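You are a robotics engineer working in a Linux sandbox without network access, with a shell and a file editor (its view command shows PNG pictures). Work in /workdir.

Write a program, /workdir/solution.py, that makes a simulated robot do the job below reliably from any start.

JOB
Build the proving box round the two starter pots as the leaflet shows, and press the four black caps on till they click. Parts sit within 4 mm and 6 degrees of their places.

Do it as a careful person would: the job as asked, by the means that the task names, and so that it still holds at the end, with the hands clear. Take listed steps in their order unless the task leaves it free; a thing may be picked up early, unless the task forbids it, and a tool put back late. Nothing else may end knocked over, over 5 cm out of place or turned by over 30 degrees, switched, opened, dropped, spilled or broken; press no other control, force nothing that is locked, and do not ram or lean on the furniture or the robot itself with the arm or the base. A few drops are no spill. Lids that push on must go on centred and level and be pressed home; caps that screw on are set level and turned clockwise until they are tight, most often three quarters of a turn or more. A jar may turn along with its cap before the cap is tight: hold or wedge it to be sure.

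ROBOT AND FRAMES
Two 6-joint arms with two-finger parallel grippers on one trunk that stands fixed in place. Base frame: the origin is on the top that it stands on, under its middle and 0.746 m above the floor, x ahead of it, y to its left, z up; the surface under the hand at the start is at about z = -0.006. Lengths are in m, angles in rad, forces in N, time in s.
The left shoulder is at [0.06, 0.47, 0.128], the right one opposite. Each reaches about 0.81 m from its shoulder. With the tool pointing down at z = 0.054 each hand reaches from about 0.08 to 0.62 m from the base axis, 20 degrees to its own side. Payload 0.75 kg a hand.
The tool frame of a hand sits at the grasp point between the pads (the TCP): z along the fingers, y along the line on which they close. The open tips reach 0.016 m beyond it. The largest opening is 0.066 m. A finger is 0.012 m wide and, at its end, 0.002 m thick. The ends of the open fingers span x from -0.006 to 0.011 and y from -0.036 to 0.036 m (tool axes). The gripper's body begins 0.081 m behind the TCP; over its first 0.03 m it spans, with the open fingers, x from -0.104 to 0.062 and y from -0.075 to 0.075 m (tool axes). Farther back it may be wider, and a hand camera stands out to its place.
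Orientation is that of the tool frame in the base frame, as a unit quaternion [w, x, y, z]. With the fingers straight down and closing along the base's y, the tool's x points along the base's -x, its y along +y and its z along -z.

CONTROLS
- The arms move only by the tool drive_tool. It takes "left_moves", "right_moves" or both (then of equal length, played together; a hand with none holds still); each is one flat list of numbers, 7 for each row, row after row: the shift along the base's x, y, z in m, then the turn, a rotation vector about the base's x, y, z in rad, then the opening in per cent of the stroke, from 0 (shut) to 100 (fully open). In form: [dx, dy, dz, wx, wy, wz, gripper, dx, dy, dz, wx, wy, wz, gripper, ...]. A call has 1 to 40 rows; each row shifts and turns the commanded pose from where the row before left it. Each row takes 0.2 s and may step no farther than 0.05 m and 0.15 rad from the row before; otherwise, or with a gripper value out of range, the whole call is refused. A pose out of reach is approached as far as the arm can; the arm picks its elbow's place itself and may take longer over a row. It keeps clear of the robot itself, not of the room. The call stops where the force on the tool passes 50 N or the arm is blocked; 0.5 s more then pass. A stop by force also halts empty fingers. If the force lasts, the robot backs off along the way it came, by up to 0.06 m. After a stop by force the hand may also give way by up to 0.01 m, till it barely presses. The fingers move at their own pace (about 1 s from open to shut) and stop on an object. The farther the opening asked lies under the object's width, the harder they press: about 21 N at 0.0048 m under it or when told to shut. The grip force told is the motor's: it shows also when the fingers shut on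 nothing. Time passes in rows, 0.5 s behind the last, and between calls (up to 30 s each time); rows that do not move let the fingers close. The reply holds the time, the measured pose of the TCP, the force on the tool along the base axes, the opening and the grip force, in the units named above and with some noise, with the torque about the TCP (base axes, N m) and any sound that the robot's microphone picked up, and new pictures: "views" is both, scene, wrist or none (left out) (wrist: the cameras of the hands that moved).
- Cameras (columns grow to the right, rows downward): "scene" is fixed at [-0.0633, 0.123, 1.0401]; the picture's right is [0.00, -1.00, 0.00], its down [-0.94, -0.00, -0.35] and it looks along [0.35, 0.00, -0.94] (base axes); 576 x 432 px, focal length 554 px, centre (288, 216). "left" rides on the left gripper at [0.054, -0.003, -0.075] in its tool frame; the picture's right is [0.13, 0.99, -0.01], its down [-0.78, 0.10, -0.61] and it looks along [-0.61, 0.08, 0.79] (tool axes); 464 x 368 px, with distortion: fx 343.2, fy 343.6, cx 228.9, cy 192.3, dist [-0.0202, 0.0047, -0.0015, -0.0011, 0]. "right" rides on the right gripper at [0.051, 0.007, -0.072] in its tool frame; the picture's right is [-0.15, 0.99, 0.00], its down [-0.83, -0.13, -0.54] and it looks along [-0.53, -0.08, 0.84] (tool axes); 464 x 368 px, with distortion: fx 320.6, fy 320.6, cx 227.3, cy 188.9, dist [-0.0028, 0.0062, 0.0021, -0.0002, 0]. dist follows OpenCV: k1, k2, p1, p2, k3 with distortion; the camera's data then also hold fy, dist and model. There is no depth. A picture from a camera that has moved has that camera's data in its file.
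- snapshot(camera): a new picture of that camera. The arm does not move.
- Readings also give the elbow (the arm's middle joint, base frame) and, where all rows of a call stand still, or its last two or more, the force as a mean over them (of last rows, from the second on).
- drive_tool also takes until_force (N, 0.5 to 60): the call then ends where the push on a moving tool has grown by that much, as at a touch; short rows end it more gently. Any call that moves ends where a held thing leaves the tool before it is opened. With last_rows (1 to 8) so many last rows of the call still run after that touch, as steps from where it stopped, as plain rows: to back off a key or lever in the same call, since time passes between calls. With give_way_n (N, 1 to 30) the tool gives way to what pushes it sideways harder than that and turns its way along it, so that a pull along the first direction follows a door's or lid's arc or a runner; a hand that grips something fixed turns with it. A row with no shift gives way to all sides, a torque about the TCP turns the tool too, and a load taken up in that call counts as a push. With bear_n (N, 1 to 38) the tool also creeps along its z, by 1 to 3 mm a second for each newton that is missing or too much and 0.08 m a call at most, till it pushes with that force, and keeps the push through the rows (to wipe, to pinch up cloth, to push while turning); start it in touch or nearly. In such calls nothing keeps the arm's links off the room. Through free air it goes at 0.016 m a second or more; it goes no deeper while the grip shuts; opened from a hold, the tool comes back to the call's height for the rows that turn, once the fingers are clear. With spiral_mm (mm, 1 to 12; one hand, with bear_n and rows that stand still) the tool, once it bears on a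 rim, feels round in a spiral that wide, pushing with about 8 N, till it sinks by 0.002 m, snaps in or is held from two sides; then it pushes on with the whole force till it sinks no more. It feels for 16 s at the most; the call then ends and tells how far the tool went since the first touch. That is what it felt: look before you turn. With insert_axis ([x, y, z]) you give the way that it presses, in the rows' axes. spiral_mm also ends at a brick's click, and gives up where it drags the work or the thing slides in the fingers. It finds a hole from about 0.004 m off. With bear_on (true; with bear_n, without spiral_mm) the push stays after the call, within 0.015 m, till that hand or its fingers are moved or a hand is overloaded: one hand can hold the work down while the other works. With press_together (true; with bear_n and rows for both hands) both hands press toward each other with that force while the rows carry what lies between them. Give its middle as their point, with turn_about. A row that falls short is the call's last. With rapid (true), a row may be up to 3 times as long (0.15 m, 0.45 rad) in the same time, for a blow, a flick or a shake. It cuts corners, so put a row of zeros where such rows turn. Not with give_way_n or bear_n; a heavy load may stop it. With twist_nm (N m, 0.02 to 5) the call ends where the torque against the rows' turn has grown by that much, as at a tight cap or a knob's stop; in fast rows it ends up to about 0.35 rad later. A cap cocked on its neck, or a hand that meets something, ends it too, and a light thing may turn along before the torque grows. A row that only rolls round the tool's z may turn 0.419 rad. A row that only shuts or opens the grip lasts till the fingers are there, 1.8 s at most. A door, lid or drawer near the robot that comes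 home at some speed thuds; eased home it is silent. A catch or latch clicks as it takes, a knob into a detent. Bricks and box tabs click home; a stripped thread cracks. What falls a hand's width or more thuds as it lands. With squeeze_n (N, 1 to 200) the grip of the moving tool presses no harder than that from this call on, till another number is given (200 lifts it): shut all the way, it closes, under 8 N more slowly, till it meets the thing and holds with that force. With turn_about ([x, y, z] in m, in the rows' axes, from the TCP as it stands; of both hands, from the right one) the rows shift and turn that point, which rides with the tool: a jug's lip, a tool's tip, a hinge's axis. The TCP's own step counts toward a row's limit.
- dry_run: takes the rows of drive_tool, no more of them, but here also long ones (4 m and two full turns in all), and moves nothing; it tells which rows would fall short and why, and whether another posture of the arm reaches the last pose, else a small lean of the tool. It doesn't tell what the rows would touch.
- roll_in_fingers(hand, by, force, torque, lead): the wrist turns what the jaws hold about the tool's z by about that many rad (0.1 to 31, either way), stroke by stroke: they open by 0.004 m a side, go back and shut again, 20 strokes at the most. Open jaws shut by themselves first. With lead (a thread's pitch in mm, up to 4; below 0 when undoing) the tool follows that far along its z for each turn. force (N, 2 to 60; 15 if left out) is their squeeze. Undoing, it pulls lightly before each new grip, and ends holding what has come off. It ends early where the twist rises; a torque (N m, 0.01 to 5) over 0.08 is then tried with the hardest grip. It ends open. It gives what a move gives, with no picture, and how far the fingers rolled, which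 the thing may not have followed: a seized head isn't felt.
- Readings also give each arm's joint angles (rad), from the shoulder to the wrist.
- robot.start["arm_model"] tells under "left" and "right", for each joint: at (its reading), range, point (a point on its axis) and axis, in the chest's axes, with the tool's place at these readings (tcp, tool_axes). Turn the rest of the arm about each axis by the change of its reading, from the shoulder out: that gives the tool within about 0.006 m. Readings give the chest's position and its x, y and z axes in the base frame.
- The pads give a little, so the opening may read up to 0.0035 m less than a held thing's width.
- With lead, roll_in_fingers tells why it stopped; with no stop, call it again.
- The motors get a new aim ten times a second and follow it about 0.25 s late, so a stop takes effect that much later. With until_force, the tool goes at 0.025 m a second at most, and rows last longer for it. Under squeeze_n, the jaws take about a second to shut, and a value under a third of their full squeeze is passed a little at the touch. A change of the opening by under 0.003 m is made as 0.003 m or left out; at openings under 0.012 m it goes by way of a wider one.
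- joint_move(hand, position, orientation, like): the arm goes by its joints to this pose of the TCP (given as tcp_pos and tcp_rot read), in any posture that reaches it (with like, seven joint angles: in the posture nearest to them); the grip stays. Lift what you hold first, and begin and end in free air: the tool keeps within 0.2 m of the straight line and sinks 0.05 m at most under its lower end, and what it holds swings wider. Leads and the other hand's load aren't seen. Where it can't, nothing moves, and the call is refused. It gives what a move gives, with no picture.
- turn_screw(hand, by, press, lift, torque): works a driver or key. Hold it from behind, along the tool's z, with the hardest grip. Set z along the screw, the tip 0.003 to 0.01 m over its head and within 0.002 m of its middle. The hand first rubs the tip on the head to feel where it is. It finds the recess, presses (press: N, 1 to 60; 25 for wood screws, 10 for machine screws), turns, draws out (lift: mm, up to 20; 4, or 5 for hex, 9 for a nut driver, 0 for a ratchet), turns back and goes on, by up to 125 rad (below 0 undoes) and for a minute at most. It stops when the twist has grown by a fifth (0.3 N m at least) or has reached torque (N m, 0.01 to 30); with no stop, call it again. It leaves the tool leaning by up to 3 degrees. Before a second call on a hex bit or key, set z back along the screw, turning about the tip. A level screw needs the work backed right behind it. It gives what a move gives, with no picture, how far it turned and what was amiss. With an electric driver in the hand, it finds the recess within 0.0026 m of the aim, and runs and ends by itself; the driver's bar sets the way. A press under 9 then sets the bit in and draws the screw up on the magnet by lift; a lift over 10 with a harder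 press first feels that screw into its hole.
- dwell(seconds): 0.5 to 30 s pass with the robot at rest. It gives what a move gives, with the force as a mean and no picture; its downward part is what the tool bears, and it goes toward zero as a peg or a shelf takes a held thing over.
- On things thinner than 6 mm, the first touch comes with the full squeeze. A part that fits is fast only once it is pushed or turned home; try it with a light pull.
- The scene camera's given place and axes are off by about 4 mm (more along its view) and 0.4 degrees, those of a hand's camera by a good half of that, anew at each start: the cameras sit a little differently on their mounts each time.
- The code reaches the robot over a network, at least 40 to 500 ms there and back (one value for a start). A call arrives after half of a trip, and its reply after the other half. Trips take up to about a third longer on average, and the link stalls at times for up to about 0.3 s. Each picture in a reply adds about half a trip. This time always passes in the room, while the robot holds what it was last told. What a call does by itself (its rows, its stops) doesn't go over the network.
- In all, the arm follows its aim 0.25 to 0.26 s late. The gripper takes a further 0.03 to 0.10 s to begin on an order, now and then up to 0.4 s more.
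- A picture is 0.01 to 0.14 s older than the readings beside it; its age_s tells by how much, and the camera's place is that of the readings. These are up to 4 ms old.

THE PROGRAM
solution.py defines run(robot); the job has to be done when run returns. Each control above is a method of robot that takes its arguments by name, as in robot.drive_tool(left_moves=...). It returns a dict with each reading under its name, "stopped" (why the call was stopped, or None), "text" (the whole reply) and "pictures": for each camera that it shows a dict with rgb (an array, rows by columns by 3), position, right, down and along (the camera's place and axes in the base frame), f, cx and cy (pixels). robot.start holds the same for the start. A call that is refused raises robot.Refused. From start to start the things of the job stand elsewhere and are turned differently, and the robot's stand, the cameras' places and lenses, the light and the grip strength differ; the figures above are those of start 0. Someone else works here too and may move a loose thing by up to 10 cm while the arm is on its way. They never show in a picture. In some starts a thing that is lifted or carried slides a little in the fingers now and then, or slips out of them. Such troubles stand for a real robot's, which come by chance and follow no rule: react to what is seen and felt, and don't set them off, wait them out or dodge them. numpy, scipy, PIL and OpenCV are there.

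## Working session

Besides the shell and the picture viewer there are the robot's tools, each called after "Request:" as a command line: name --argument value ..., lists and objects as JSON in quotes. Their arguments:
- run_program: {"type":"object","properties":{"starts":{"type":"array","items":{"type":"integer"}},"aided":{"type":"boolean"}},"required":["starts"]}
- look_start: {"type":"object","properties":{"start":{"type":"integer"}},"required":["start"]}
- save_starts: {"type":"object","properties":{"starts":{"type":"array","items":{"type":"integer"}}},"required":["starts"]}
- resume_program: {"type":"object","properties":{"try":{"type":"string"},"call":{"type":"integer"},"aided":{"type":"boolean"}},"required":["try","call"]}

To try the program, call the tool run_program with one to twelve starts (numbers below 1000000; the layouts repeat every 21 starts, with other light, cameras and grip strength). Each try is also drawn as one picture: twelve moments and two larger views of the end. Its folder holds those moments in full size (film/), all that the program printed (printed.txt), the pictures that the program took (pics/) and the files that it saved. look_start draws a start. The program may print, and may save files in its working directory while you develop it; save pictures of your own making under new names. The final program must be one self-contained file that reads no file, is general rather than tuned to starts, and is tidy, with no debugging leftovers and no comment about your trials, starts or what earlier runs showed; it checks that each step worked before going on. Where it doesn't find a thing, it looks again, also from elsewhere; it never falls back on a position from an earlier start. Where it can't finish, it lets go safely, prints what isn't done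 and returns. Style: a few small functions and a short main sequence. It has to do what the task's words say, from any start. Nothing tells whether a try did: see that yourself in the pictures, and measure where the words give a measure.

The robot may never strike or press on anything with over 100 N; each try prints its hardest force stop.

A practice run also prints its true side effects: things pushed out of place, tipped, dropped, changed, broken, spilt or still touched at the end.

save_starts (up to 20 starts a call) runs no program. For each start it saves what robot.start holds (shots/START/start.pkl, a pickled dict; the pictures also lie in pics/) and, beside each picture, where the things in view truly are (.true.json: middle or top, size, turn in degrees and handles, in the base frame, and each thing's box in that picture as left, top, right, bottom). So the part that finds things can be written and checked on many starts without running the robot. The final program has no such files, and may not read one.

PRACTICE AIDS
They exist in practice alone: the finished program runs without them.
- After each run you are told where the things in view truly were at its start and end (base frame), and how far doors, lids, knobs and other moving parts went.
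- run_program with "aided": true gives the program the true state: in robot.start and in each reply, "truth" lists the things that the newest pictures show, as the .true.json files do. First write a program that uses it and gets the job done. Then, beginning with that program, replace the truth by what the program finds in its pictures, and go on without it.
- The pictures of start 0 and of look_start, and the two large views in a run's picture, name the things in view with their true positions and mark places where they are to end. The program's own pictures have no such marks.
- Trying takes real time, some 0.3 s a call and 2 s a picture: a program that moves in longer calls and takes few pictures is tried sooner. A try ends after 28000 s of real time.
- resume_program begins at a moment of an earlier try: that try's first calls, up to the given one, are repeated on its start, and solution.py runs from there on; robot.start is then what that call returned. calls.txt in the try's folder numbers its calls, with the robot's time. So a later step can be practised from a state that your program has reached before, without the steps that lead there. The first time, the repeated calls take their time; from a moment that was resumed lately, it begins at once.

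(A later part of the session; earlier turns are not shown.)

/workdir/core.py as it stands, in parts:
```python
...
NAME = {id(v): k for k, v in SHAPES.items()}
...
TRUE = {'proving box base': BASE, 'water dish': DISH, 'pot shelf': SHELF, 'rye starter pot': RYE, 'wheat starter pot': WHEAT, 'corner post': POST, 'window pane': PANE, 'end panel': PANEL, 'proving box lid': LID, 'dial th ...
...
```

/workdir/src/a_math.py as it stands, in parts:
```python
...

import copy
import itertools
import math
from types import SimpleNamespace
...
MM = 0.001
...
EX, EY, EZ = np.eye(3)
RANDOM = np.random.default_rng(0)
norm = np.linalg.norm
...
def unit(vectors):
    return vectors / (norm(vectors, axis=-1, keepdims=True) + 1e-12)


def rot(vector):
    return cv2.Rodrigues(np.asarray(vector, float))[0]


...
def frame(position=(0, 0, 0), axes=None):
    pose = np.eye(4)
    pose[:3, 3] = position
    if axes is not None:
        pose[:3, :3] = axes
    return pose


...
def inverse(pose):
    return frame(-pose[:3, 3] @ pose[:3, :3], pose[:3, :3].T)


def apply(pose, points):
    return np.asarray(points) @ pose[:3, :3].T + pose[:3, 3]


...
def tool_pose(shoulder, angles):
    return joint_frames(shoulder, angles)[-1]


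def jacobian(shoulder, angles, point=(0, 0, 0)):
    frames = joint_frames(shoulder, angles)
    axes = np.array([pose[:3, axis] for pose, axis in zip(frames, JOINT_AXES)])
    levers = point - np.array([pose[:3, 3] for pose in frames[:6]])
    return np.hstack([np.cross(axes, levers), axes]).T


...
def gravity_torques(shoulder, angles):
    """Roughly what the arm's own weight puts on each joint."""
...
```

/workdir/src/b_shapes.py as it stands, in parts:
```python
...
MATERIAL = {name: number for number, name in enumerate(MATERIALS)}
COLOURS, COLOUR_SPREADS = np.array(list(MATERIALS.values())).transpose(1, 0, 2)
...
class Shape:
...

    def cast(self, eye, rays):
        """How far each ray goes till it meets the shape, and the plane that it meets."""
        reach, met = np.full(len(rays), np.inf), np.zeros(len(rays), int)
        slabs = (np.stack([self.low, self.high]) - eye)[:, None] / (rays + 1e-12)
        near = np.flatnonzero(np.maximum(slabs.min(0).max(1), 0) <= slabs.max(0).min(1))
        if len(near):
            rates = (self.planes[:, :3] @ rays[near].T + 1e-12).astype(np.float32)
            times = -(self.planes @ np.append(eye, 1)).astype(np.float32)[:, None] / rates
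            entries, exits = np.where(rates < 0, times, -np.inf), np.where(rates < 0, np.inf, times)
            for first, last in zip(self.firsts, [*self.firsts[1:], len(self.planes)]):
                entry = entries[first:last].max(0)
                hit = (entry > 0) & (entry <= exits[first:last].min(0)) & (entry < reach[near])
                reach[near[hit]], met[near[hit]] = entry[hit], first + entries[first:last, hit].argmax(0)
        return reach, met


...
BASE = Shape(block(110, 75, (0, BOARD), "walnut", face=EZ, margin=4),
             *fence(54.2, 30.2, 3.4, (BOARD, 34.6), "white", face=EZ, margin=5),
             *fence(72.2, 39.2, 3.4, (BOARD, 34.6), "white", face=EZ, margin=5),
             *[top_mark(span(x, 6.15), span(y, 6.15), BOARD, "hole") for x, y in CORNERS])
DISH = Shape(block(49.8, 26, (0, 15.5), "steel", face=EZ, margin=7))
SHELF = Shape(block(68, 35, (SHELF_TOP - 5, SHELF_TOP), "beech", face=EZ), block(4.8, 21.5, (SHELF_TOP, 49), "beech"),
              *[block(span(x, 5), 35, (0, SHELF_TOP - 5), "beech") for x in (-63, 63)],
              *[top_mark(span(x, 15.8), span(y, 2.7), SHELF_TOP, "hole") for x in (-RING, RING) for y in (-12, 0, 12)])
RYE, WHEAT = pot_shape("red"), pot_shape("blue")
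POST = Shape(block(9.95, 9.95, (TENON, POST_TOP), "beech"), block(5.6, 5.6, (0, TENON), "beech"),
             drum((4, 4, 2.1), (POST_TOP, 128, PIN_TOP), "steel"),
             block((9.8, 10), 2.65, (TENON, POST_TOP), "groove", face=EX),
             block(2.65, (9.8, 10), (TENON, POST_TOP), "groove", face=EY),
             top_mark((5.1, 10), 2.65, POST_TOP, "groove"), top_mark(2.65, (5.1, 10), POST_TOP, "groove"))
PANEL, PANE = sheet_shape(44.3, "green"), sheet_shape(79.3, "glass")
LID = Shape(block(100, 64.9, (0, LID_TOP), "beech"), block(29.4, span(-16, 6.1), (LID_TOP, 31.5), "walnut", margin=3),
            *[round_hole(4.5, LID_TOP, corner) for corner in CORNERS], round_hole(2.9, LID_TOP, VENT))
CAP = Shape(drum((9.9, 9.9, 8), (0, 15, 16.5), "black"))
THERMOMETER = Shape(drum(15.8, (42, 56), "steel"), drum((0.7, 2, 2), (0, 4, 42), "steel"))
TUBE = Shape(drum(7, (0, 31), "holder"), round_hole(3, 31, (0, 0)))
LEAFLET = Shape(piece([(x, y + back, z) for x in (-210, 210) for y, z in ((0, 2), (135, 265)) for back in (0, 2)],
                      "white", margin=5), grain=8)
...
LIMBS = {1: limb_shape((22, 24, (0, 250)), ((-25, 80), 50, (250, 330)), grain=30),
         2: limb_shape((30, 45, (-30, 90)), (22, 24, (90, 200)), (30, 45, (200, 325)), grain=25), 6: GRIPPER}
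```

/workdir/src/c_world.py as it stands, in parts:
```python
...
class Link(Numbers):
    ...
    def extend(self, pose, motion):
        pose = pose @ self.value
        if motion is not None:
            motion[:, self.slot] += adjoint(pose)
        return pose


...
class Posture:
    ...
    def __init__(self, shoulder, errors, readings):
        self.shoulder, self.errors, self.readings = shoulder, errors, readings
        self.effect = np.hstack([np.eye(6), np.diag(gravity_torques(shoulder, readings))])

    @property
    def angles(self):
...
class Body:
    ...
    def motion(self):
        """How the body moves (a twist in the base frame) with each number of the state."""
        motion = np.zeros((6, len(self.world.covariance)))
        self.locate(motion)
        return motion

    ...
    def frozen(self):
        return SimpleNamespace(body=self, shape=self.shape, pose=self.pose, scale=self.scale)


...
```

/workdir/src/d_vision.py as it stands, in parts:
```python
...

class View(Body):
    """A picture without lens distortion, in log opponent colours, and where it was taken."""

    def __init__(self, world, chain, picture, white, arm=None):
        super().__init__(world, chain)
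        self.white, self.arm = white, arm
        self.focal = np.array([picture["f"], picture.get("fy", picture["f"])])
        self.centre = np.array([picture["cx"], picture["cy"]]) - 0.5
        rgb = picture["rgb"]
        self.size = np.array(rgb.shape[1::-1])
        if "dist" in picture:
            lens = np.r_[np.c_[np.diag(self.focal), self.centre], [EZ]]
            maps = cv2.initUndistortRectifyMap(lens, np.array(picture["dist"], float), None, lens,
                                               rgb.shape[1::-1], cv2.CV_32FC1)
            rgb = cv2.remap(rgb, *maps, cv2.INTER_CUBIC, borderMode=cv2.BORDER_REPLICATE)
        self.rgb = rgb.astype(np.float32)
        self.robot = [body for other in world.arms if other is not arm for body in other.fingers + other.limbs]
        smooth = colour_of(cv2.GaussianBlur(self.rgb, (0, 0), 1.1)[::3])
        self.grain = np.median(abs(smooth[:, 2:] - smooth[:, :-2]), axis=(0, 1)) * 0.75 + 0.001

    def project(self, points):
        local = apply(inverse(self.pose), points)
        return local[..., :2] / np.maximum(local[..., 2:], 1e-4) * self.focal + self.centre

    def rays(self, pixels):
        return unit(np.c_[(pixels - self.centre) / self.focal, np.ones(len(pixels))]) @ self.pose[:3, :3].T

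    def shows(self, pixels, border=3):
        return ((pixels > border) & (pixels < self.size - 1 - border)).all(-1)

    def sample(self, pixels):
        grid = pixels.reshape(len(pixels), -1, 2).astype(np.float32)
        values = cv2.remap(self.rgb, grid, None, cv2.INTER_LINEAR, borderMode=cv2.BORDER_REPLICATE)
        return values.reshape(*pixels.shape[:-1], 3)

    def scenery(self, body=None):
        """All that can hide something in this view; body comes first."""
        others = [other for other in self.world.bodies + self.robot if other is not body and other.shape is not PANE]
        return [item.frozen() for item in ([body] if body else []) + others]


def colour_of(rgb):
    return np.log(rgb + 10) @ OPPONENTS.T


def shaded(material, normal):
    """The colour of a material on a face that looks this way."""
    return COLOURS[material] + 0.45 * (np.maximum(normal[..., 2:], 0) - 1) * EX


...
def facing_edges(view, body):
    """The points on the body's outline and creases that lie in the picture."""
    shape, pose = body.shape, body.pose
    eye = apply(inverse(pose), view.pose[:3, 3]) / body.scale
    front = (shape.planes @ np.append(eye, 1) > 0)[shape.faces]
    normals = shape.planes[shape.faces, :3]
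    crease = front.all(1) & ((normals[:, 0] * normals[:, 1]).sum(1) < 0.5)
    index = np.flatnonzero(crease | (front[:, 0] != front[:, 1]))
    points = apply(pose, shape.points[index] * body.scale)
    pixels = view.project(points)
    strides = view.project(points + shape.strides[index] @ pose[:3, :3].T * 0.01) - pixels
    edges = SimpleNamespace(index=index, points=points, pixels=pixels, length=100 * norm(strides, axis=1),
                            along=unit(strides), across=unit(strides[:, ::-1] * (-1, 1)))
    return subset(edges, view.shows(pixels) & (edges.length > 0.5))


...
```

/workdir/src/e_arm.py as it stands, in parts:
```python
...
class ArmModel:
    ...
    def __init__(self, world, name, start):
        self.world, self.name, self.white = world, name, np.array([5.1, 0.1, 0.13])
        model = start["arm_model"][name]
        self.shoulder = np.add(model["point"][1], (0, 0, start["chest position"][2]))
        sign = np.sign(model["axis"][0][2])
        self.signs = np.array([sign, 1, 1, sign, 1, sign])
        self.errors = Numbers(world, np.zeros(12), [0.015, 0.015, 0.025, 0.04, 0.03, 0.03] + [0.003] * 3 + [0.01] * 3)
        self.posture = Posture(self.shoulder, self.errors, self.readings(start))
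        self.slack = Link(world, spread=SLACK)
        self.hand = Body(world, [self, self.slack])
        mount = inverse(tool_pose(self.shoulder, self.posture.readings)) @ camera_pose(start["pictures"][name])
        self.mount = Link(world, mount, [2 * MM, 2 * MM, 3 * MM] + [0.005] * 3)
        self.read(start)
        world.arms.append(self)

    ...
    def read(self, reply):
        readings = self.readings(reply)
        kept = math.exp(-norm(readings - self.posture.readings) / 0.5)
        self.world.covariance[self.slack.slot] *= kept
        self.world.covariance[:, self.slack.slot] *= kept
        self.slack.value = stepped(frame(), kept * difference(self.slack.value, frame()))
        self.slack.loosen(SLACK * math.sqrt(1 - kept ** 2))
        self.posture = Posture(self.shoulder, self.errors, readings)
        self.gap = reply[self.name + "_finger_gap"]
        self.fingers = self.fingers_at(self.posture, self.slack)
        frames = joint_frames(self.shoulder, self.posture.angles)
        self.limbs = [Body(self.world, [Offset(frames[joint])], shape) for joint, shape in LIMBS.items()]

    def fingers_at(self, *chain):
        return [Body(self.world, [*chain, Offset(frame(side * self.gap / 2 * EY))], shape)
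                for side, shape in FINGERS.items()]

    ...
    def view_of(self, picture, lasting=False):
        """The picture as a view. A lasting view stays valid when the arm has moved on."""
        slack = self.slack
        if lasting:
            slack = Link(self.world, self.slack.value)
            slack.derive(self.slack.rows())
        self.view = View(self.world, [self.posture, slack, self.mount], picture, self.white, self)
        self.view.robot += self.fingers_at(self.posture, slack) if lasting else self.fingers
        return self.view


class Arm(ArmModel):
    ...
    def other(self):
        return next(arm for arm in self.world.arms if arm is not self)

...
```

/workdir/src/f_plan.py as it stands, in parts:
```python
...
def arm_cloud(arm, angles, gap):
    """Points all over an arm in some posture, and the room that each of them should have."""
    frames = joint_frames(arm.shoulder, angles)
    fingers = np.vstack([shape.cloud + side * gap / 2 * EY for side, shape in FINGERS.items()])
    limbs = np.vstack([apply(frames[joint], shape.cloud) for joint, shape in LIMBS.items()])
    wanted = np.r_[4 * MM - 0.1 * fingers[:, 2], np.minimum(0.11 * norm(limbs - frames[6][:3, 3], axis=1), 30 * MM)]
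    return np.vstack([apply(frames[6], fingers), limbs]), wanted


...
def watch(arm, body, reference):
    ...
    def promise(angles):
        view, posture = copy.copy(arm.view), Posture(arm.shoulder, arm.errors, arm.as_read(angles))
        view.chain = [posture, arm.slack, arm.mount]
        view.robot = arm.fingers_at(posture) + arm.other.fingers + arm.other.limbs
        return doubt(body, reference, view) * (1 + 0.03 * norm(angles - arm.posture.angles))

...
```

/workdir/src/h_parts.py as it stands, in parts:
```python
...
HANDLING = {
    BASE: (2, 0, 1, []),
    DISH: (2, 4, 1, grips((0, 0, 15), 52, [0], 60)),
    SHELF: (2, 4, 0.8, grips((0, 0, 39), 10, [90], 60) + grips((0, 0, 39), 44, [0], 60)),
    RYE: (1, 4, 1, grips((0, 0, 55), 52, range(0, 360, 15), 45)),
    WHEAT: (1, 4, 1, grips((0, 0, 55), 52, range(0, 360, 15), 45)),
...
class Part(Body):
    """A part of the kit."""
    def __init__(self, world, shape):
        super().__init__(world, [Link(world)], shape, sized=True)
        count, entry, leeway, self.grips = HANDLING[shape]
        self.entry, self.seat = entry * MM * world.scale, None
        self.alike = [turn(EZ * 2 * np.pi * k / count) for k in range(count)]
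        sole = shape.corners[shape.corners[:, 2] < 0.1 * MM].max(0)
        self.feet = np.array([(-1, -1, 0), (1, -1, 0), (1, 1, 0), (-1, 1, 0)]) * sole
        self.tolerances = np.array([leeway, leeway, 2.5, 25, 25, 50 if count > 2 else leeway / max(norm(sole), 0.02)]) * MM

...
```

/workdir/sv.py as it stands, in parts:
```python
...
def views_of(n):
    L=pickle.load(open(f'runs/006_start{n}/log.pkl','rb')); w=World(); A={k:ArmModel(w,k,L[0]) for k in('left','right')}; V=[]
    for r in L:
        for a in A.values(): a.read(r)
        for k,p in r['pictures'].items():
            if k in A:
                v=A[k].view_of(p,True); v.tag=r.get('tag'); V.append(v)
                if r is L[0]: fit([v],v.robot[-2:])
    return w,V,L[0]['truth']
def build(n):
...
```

View /tmp/o.png

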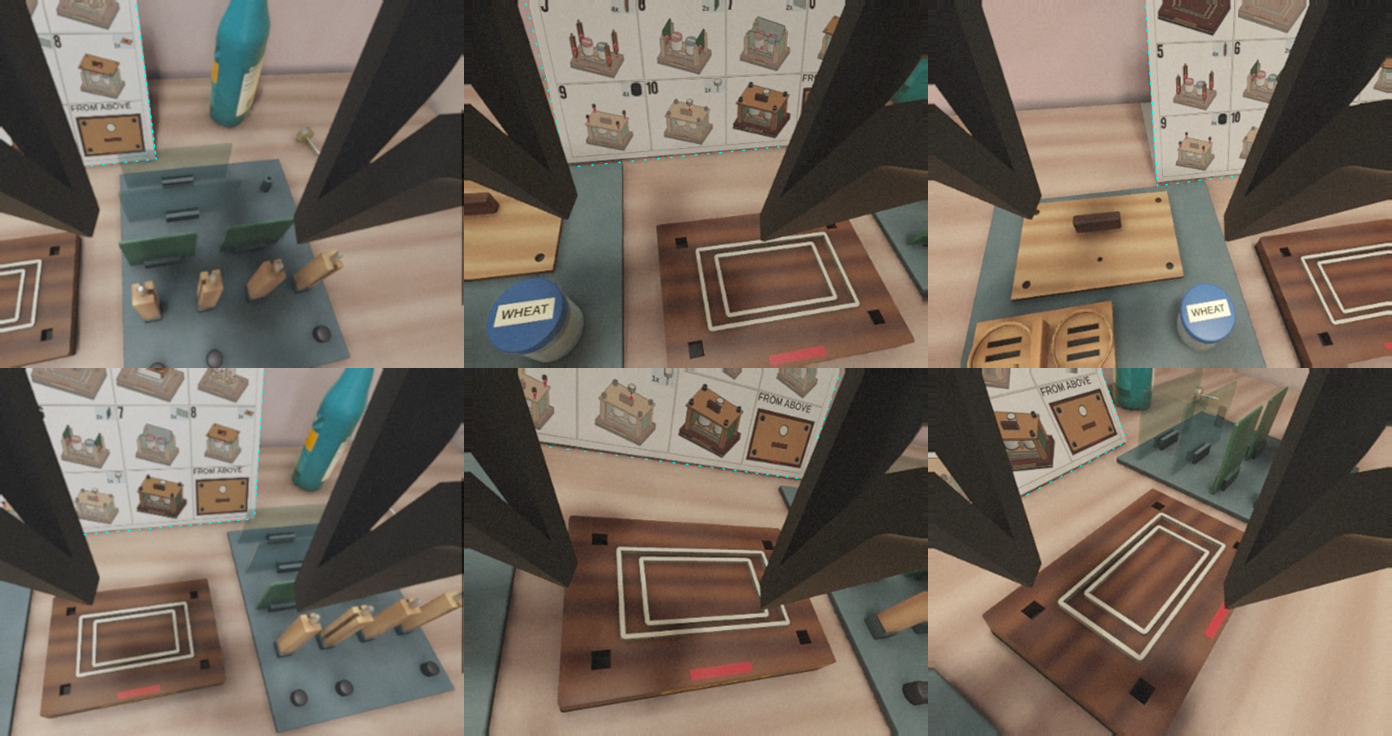

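```bash
cd /workdir && python3 - <<'EOF'
p='/workdir/src/a_math.py'; s=open(p).read()
s=s.replace("import copy\n","import copy\nimport functools\n"); open(p,'w').write(s)
p='/workdir/src/b_shapes.py'; s=open(p).read()
s=s.replace('''    def cast(self, eye, rays):
''','''    def contour(self, eye):
        """The numbers of the points on the outlines and creases that face the eye."""
        front, normals = (self.planes @ np.append(eye, 1) > 0)[self.faces], self.planes[self.faces, :3]
        crease = front.all(1) & ((normals[:, 0] * normals[:, 1]).sum(1) < 0.5)
        return np.flatnonzero(crease | (front[:, 0] != front[:, 1]))

    def cast(self, eye, rays):
''')
s=s.replace('for x in (-210, 210)','for x in (-209, 209)')
open(p,'w').write(s)
p='/workdir/src/d_vision.py'; s=open(p).read()
i=s.index("    eye = apply(inverse(pose), view.pose[:3, 3]) / body.scale"); j=s.index("    points = apply(pose, shape.points[index]")
s=s[:i]+"    index = shape.contour(apply(inverse(pose), view.pose[:3, 3]) / body.scale)\n"+s[j:]
i=s.index('class View(Body)'); j=s.index('    def project(self')
s=s[:i]+'''class View(Body):
    """A picture of a hand's camera without its lens distortion, and where it was taken."""

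    def __init__(self, arm, slack, picture):
        super().__init__(arm.world, [arm.posture, slack, arm.mount])
        self.focal = np.array([picture["f"], picture.get("fy", picture["f"])])
        self.centre = np.array([picture["cx"], picture["cy"]]) - 0.5
        self.size = np.array(picture["rgb"].shape[1::-1])
        lens = np.r_[np.c_[np.diag(self.focal), self.centre], [EZ]]
        maps = cv2.initUndistortRectifyMap(lens, np.array(picture.get("dist", np.zeros(5)), float), None, lens,
                                           self.size.tolist(), cv2.CV_32FC1)
        self.rgb = cv2.remap(picture["rgb"], *maps, cv2.INTER_CUBIC, borderMode=cv2.BORDER_REPLICATE).astype(np.float32)
        self.arm, self.fingers = arm, arm.fingers_at(arm.posture, slack)
        self.robot = self.fingers + [body for other in arm.world.arms if other is not arm for body in other.limbs]
        smooth = colour_of(cv2.GaussianBlur(self.rgb, (0, 0), 1.1)[::3])
        self.grain = np.median(abs(smooth[:, 2:] - smooth[:, :-2]), axis=(0, 1)) * 0.75 + 0.001

    @functools.cached_property
    def colours(self):
        """The picture in log opponent colours, with the black fingers as the standard."""
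        colours = colour_of(cv2.GaussianBlur(self.rgb, (0, 0), 1.1))
        return colours + np.float32((-1.6, 0.03, -0.02) - np.median(colours[self.covered(self.fingers)][::9], axis=0))

    def covered(self, bodies, border=1):
        """The pixels that these bodies take up."""
        mask, toward = np.zeros(self.rgb.shape[:2], np.uint8), inverse(self.pose)[2]
        for body in bodies:
            for item in body.shape.pieces:
                corners = apply(body.pose, item.corners * body.scale)
                if (corners @ toward[:3] + toward[3]).min() > 5 * MM:
                    cv2.fillConvexPoly(mask, cv2.convexHull(np.rint(self.project(corners)).astype(np.int32)), 1)
        return cv2.dilate(mask, np.ones((border, border), np.uint8)) > 0

'''+s[j:]
open(p,'w').write(s)
p='/workdir/src/e_arm.py'; s=open(p).read()
s=s.replace("self.world, self.name, self.white = world, name, np.array([5.1, 0.1, 0.13])","self.world, self.name = world, name")
s=s.replace('''        self.fingers = self.fingers_at(self.posture, self.slack)
''','').replace('''for joint, shape in LIMBS.items()]

''','''for joint, shape in LIMBS.items()]
        self.limbs += self.fingers_at(self.posture, self.slack)

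''')
s=s.replace('''        self.view = View(self.world, [self.posture, slack, self.mount], picture, self.white, self)
        self.view.robot += self.fingers_at(self.posture, slack) if lasting else self.fingers
''','''        self.view = View(self, slack, picture)
''')
open(p,'w').write(s)
p='/workdir/src/f_plan.py'; s=open(p).read()
s=s.replace("arm.other.fingers + arm.other.limbs","arm.other.limbs"); open(p,'w').write(s)
p='/workdir/src/c_world.py'; s=open(p).read()
s=s.replace('''        self.effect = np.hstack([np.eye(6), np.diag(gravity_torques(shoulder, readings))])
''','''        self.effect = np.hstack([np.eye(6), np.diag(gravity_torques(shoulder, readings))])
        self.basis = self.tool = self.rates = None
''').replace('''        if motion is not None:
            motion[:, self.errors.slot] += jacobian(self.shoulder, self.angles) @ self.effect
        return tool_pose(self.shoulder, self.angles)
''','''        if self.basis is not self.errors.value:
            self.basis, self.tool = self.errors.value, tool_pose(self.shoulder, self.angles)
            self.rates = jacobian(self.shoulder, self.angles) @ self.effect
        if motion is not None:
            motion[:, self.errors.slot] += self.rates
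        return self.tool
''')
open(p,'w').write(s)
p='/workdir/src/h_parts.py'; s=open(p).read()
s=s.replace('''    BASE: (2, 0, 1, []),
''','''    BASE: (2, 0, 1, []),
    LEAFLET: (1, 0, 1, []),
    TUBE: (24, 0, 1, []),
''').replace("shape, sized=True)","shape, sized=shape is not LEAFLET)").replace("shape.corners[:, 2] < 0.1 * MM","shape.corners[:, 2] < shape.low[2] + 0.1 * MM")
open(p,'w').write(s)
p='/workdir/sv.py'; s=open(p).read(); s=s.replace("v.robot[-2:]","v.fingers"); open(p,'w').write(s)
EOF
cat > src/k_find.py <<'EOF'


# ---------------------------------------------------------------- finding things in pictures

BENCH = np.array([[-0.04, -0.8], [0.76, 0.8]])
SIGHTS = unit(np.array([cell for cell in itertools.product(range(-2, 3), repeat=3) if 2 in np.abs(cell)]))
SLANTS = 8

# Which of its own axes may point up where a part is laid out, and where it has fallen.
LAID = {THERMOMETER: (EX, -EZ, EZ)}
FALLEN = {POST: (EX, -EX, EY, -EY), CAP: (EX,), RYE: (EX, -EX, EY, -EY), WHEAT: (EX, -EX, EY, -EY)}
LOOKALIKES = {POST: 4, LID: 2}


@functools.cache
def sketches(shape):
    """For each line of sight: some points on the shape's edges, and some on its faces with their colours."""
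    drawn = []
    for eye in shape.middle + SIGHTS * (0.35 + shape.radius):
        index = shape.contour(eye)
        toward = shape.points[index] - eye
        index = index[shape.cast(eye, unit(toward))[0] > norm(toward, axis=1) - 2 * MM]
        index = index[np.linspace(0, len(index) - 1, 28).astype(int)] if len(index) else np.zeros(28, int)
        rays = unit(RANDOM.uniform(shape.low, shape.high, (200, 3)) - eye)
        reach, plane = shape.cast(eye, rays)
        hits = np.resize(np.flatnonzero(reach < np.inf), 14)
        material = shape.materials[shape.owner[plane[hits]]]
        drawn.append((np.vstack([shape.points[index], shape.points[index] + shape.strides[index],
                                 eye + reach[hits, None] * rays[hits]]) - shape.middle,
                      shaded(material, shape.planes[plane[hits], :3]), COLOUR_SPREADS[material]))
    return [np.array(item, np.float32) for item in zip(*drawn)]


@functools.lru_cache(60)
def edge_distances(view):
    """For each slant and pixel: how many quarter pixels it is to an edge of that slant. Also the robot's pixels."""
    colours = view.colours / np.hypot((0.015, 0.009, 0.012), 2 * view.grain).astype(np.float32)
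    across, down = (cv2.Sobel(colours, -1, *order, scale=12.5) for order in ((1, 0), (0, 1)))
    strongest = (across ** 2 + down ** 2).argmax(2)[..., None]
    across, down = (np.take_along_axis(slopes, strongest, 2)[..., 0] for slopes in (across, down))
    edges = cv2.Canny(across.astype(np.int16), down.astype(np.int16), 80, 150, L2gradient=True) > 0
    slants = np.arctan2(across, -down)
    distances = [cv2.distanceTransform(np.uint8(~edges | (abs(np.sin(slants - k * np.pi / SLANTS)) > 0.4)), cv2.DIST_L2, 3)
                 for k in range(SLANTS)]
    return (4 * np.minimum(distances, 63)).astype(np.uint8).reshape(SLANTS, -1), view.covered(view.robot, 7).ravel()


def pixel_numbers(view, pixels):
    """The numbers of these pixels, and whether they show anything but the robot."""
    inside = view.shows(pixels)
    columns, rows = np.moveaxis(np.where(inside[..., None], pixels + 0.5, 0).astype(np.int32), -1, 0)
    numbers = rows * view.size[0] + columns
    return numbers, inside & ~edge_distances(view)[1][numbers]


def likeness(colours, expected, spreads):
    return np.exp(-0.15 * (((colours - expected) / spreads) ** 2).sum(-1))


def rough_scores(views, part, middles, axes, blur):
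    """For many poses of a part: how well the views show its edges and colours there."""
    sums, (points, colours, spreads) = np.zeros((4, len(middles))), sketches(part.shape)
    for view in views:
        pose = view.pose
        local = (middles - pose[:3, 3]) @ pose[:3, :3]
        near = np.flatnonzero((local[:, 2] > 0.05) & view.shows(view.project(middles), -600 * part.shape.radius))
        sight = (np.einsum("nij,ni->nj", axes[near], pose[:3, 3] - middles[near]) @ SIGHTS.T).argmax(1)
        seen = points[sight] @ np.float32(part.scale * axes[near].swapaxes(1, 2) @ pose[:3, :3]) + np.float32(local[near, None])
        pixels = seen[..., :2] / np.maximum(seen[..., 2:], 0.01) * np.float32(view.focal) + np.float32(view.centre)
        starts, ends, faces = np.split(pixels, (28, 56), axis=1)
        slants = np.rint(np.arctan2(*(ends - starts).T[::-1]).T * SLANTS / np.pi).astype(int) % SLANTS
        (edges, edge_shown), (faces, face_shown) = pixel_numbers(view, starts), pixel_numbers(view, faces)
        leeway = 4 + 4 * blur * view.focal[0] / local[near, 2:]
        closeness = np.maximum(1 - edge_distances(view)[0][slants, edges] / np.float32(leeway), 0)
        alike = likeness(view.colours.reshape(-1, 3)[faces], colours[sight], spreads[sight])
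        terms = (closeness * edge_shown, edge_shown, alike * face_shown, face_shown)
        sums[:, near] += [term.mean(1) * (0.4 / norm(local[near], axis=1)) ** 2 for term in terms]
    return sums[0] / (sums[1] + 0.3) * np.sqrt(sums[2] / (sums[3] + 0.3))


def bench_grid(pitch):
    return np.stack(np.meshgrid(*[np.arange(*ends, pitch) for ends in BENCH.T], [0.0], indexing="ij"), -1)[:, :, 0]


def bare_pixels(view):
    """The pixels that have the colour of the table or of a mat."""
    ground = [MATERIAL["table"], MATERIAL["mat"]]
    return likeness(view.colours.reshape(-1, 1, 3), np.float32(COLOURS[ground]), np.float32(COLOUR_SPREADS[ground])).max(1) > 0.2


@functools.lru_cache(1)
def busy_spots(views):
    """The spots of the table near which something seems to stand."""
    spots = bench_grid(4 * MM)
    votes = np.zeros(spots.shape[:2])
    for view in views:
        numbers, shown = pixel_numbers(view, view.project(spots))
        bare = bare_pixels(view) & (edge_distances(view)[0].min(0) > 24)
        votes += shown * np.where(bare[numbers], -2, 1)
    return cv2.dilate(np.uint8(votes > 0), np.ones((7, 7), np.uint8)) > 0


def resting_poses(views, part, ups, step):
    """A grid of the poses in which the part may rest, as its middles and axes."""
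    world, shape = part.world, part.shape
    spots = bench_grid(4 * MM)[::step, ::step][busy_spots(tuple(views))[::step, ::step]]
    floors = [body.frozen() for body in world.bodies if body.shape in (BASE, LID)]
    spots[:, 2] = world.table.pose[2, 3] + 5 * MM
    for floor in floors:
        over = (abs(apply(inverse(floor.pose), spots)) < floor.shape.high * floor.scale)[:, :2].all(1)
        spots[over, 2] = floor.pose[2, 3] + floor.shape.pieces[0].corners[:, 2].max() * floor.scale
    middles, axes = [], []
    for up in ups:
        lying = Rotation.align_vectors([EZ], [up])[0].as_matrix()
        corners = (shape.corners - shape.middle) @ lying.T * part.scale
        sweep = 2 * np.pi / (len(part.alike) if up[2] else 1)
        count = math.ceil(sweep * norm(corners[:, :2], axis=1).max() / (6 * MM * step))
        for angle in np.arange(count) * sweep / count:
            middles.append(spots - corners[:, 2].min() * EZ)
            axes.append(np.broadcast_to(rot(EZ * angle) @ lying, (len(spots), 3, 3)))
    return np.vstack(middles), np.vstack(axes)


def distinct(middles, scores, spacing, count):
    """The numbers of the best scores whose places lie apart."""
    chosen, left = [], np.argsort(-scores)
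    while len(left) and len(chosen) < count:
        chosen.append(left[0])
        left = left[norm(middles[left] - middles[left[0]], axis=1) > spacing]
    return chosen


def likely_poses(views, part, ups):
    """The poses at which the views look most like the part, best first."""
    radius = part.shape.radius
    step = int(np.clip(1.3 + radius / 0.04, 1, 5))
    middles, axes = resting_poses(views, part, ups, step)
    if not len(middles):
        return []
    scores = np.concatenate([rough_scores(views, part, middles[k:k + 5000], axes[k:k + 5000], 6 * MM * step)
                             for k in range(0, len(middles), 5000)])
    for blur, count in zip(np.geomspace(5 * MM * step, 2 * MM, 7), (150, 80, 40, 30, 25, 20, 20)):
        best = distinct(middles, scores, 7 * MM, count)
        spread = 0.3 * blur * RANDOM.standard_normal((2, len(best), 40, 3)) * np.linspace(0, 1.3, 40)[:, None]
        turns = Rotation.from_rotvec(spread[1].reshape(-1, 3) * (0.4 / max(radius, 0.03), 0.4 / max(radius, 0.03), 2 / radius))
        middles = (middles[best, None] + spread[0] * (1, 1, 0.6)).reshape(-1, 3)
        axes = turns.as_matrix() @ np.repeat(axes[best], 40, axis=0)
        scores = rough_scores(views, part, middles, axes, blur)
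        best = scores.reshape(-1, 40).argmax(1) + 40 * np.arange(len(best))
        middles, axes, scores = middles[best], axes[best], scores[best]
    return [(scores[k], frame(middles[k], axes[k]) @ frame(-part.shape.middle * part.scale))
            for k in distinct(middles, scores, 12 * MM, 12)]
EOF
cat > t20.py <<'EOF'
from sv import *
for n in map(int,sys.argv[1:]):
    w,V,T=build(n); known=w.bodies; w.bodies=[]; out=[]; t0=time.time()
    for sh in (BASE,LEAFLET,LID,SHELF,DISH,RYE,WHEAT,POST,PANEL,PANE,CAP,THERMOMETER,TUBE):
        p=Part(w,sh); t=time.time(); C=likely_poses(V,p,LAID.get(sh,(EZ,)))
        tr=[np.array(x['centre'])+known[0].middle-T[0]['centre'] for x in T if TRUE.get(x['name']) is sh]; k={POST:4,PANEL:2,PANE:2,CAP:4}.get(sh,1)
        def tag(P):
            d=min([norm(apply(P,sh.middle*p.scale)-c) for c in tr]+[1]); return '*%d'%(d/MM) if d<.02 else ''
        out.append(NAME[id(sh)][:5]+' '+' '.join('%d%s'%(100*s,tag(P)) for s,P in C[:k+2]))
    print(n,'%.0fs'%(time.time()-t0),' | '.join(out))
EOF
python3 t20.py 4 8
```

```text
4 75s BASE 69*0 42*18 36 | LEAFL 40 29 28 | LID 53*2 25 25 | SHELF 53*3 37*14 30*10 | DISH 54*7 44 36 | RYE 52*0 45 24*19 | WHEAT 60*1 31 27*14 | POST 58*3 57*5 54*3 53*3 28 24 | PANEL 57*3 57*3 35 35*12 | PANE 45*4 31*6 25 23 | CAP 69*1 67 63*3 51 30 24 | THERM 51 34 30 | TUBE 44 27 26
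8 61s BASE 73*0 31 29 | LEAFL 45 43 36 | LID 46*7 22 22 | SHELF 69*3 41*17 34*16 | DISH 50*3 35 32 | RYE 56*5 34 25 | WHEAT 62*2 43 23 | POST 48*4 47*4 46*0 43*2 29 28 | PANEL 61*3 57*4 37*17 34*19 | PANE 48*4 26*3 25*18 24 | CAP 73*1 69 63 52 30 26 | THERM 35*5 32 29 | TUBE 43 25 25
```

```bash
cd /workdir && python3 - <<'EOF'
p='/workdir/src/k_find.py'; s=open(p).read()
i=s.index('@functools.lru_cache(1)'); j=s.index('def distinct(')
s=s[:i]+'''@functools.lru_cache(1)
def busy_spots(views):
    """The spots of the table near which something seems to stand."""
    spots = bench_grid(4 * MM)
    votes = np.zeros(spots.shape[:2])
    for view in views:
        numbers, shown = pixel_numbers(view, view.project(spots))
        bare = bare_pixels(view) & (edge_distances(view)[0].min(0) > 24)
        votes += shown * np.where(bare[numbers], -2, 1)
    return spots[cv2.dilate(np.uint8(votes > 0), np.ones((7, 7), np.uint8)) > 0]


def promising_spots(views, part, height, pitch):
    """Where the part's middle may be: so high over the table, a mat or the box, and in the part's colours."""
    spots = busy_spots(tuple(views)) + (part.world.table.pose[2, 3] + 5 * MM + height) * EZ
    for body in part.world.bodies:
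        if body.shape in (BASE, LID):
            over = (abs(apply(inverse(body.pose), spots)) < body.shape.high * body.scale)[:, :2].all(1)
            spots[over, 2] = body.pose[2, 3] + body.shape.pieces[0].corners[:, 2].max() * body.scale + height
    materials, votes = np.unique(part.shape.materials), np.zeros(len(spots))
    for view in views:
        numbers, shown = pixel_numbers(view, view.project(spots))
        colours = view.colours.reshape(-1, 1, 3)[numbers[shown]]
        alike = likeness(colours, COLOURS[materials] - 0.2 * EX, COLOUR_SPREADS[materials] + 0.1 * EX).max(1)
        votes[shown] += alike - 0.4
    spots = spots[np.argsort(-votes)[:(votes > 0).sum()]]
    return spots[np.sort(np.unique(np.floor(spots / pitch) @ (1, 1e3, 0), return_index=True)[1])]


def resting_poses(views, part, ups, pitch):
    """A grid of the poses in which the part may rest, as its middles and axes."""
    middles, axes = [], []
    for up in ups:
        lying = Rotation.align_vectors([EZ], [up])[0].as_matrix()
        corners = (part.shape.corners - part.shape.middle) @ lying.T * part.scale
        sweep = 2 * np.pi / (len(part.alike) if up[2] else 1)
        count = math.ceil(sweep * norm(corners[:, :2], axis=1).max() / (1.5 * pitch))
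        spots = promising_spots(views, part, -corners[:, 2].min(), pitch)[:30000 // count]
        for angle in np.arange(count) * sweep / count:
            middles.append(spots)
            axes.append(np.broadcast_to(rot(EZ * angle) @ lying, (len(spots), 3, 3)))
    return np.vstack(middles), np.vstack(axes)


'''+s[j:]
i=s.index('    step = int(np.clip(1.3'); j=s.index('    return [(scores[k]')
s=s[:i]+'''    pitch = min(3 * MM + radius / 9, 25 * MM)
    middles, axes = resting_poses(views, part, ups, pitch)
    if not len(middles):
        return []
    scores = np.concatenate([rough_scores(views, part, middles[k:k + 3000], axes[k:k + 3000], 1.5 * pitch)
                             for k in range(0, len(middles), 3000)])
    sway = np.array([0.4, 0.4, 2]) / max(radius, 0.03)
    for blur, count in zip(np.geomspace(1.3 * pitch, 2 * MM, 7), (70, 35, 20, 15, 12, 12, 12)):
        best = np.repeat(distinct(middles, scores, 7 * MM, count), 30)
        shifts, turns = 0.015 * blur * RANDOM.standard_normal((2, len(best), 3)) * (np.arange(len(best)) % 30)[:, None]
        middles, axes = middles[best] + shifts * (1, 1, 0.6), Rotation.from_rotvec(turns * sway).as_matrix() @ axes[best]
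        scores = rough_scores(views, part, middles, axes, blur)
        best = scores.reshape(-1, 30).argmax(1) + np.arange(0, len(best), 30)
        middles, axes, scores = middles[best], axes[best], scores[best]
'''+s[j:]
s=s.replace("-600 * part.shape.radius))","-300 * part.shape.radius))")
open(p,'w').write(s)
EOF
python3 -m cProfile -s tottime t20.py 4 | head -22 | cut -c1-420
```

```text
4 19s BASE 67*1 36 35 | LEAFL 48 33 27 | LID 55*3 27 24 | SHELF 49*3 30*11 29*15 | DISH 57*1 46 36 | RYE 42*3 23 21 | WHEAT 57*4 35 18 | POST 53*3 49*0 45*3 40*5 29 23 | PANEL 62*2 56*1 30 30*18 | PANE 52*0 38*12 30*4 23 | CAP 70 65*1 64*2 43 30 27 | THERM 44 29 29 | TUBE 45 28 27
         3095442 function calls (3078761 primitive calls) in 22.406 seconds

   Ordered by: internal time

   ncalls  tottime  percall  cumtime  percall filename:lineno(function)
      184    9.262    0.050   16.220    0.088 core.py:1466(rough_scores)
   140091    4.405    0.000    4.405    0.000 {method 'reduce' of 'numpy.ufunc' objects}
     7680    1.520    0.000    4.947    0.001 core.py:1454(pixel_numbers)
    11952    0.984    0.000    3.031    0.000 core.py:575(shows)
     5430    0.426    0.000    0.693    0.000 core.py:568(project)
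      136    0.406    0.003    0.683    0.005 core.py:714(settle)
     9155    0.402    0.000    0.841    0.000 core.py:267(cast)
      104    0.310    0.003    0.610    0.006 core.py:1541(distinct)
     4000    0.258    0.000    1.004    0.000 core.py:1462(likeness)
      299    0.194    0.001    0.538    0.002 core.py:646(find_peaks)
     8029    0.191    0.000    0.192    0.000 core.py:67(apply)
    28366    0.158    0.000    0.680    0.000 _linalg.py:2623(norm)
    16995    0.150    0.000    0.150    0.000 {method 'argmax' of 'numpy.ndarray' objects}
       15    0.147    0.010    1.869    0.125 core.py:1509(promising_spots)
      160    0.134    0.001    0.134    0.001 {distanceTransform}
      598    0.127    0.000    0.136    0.000 _linalg.py:382(solve)
```

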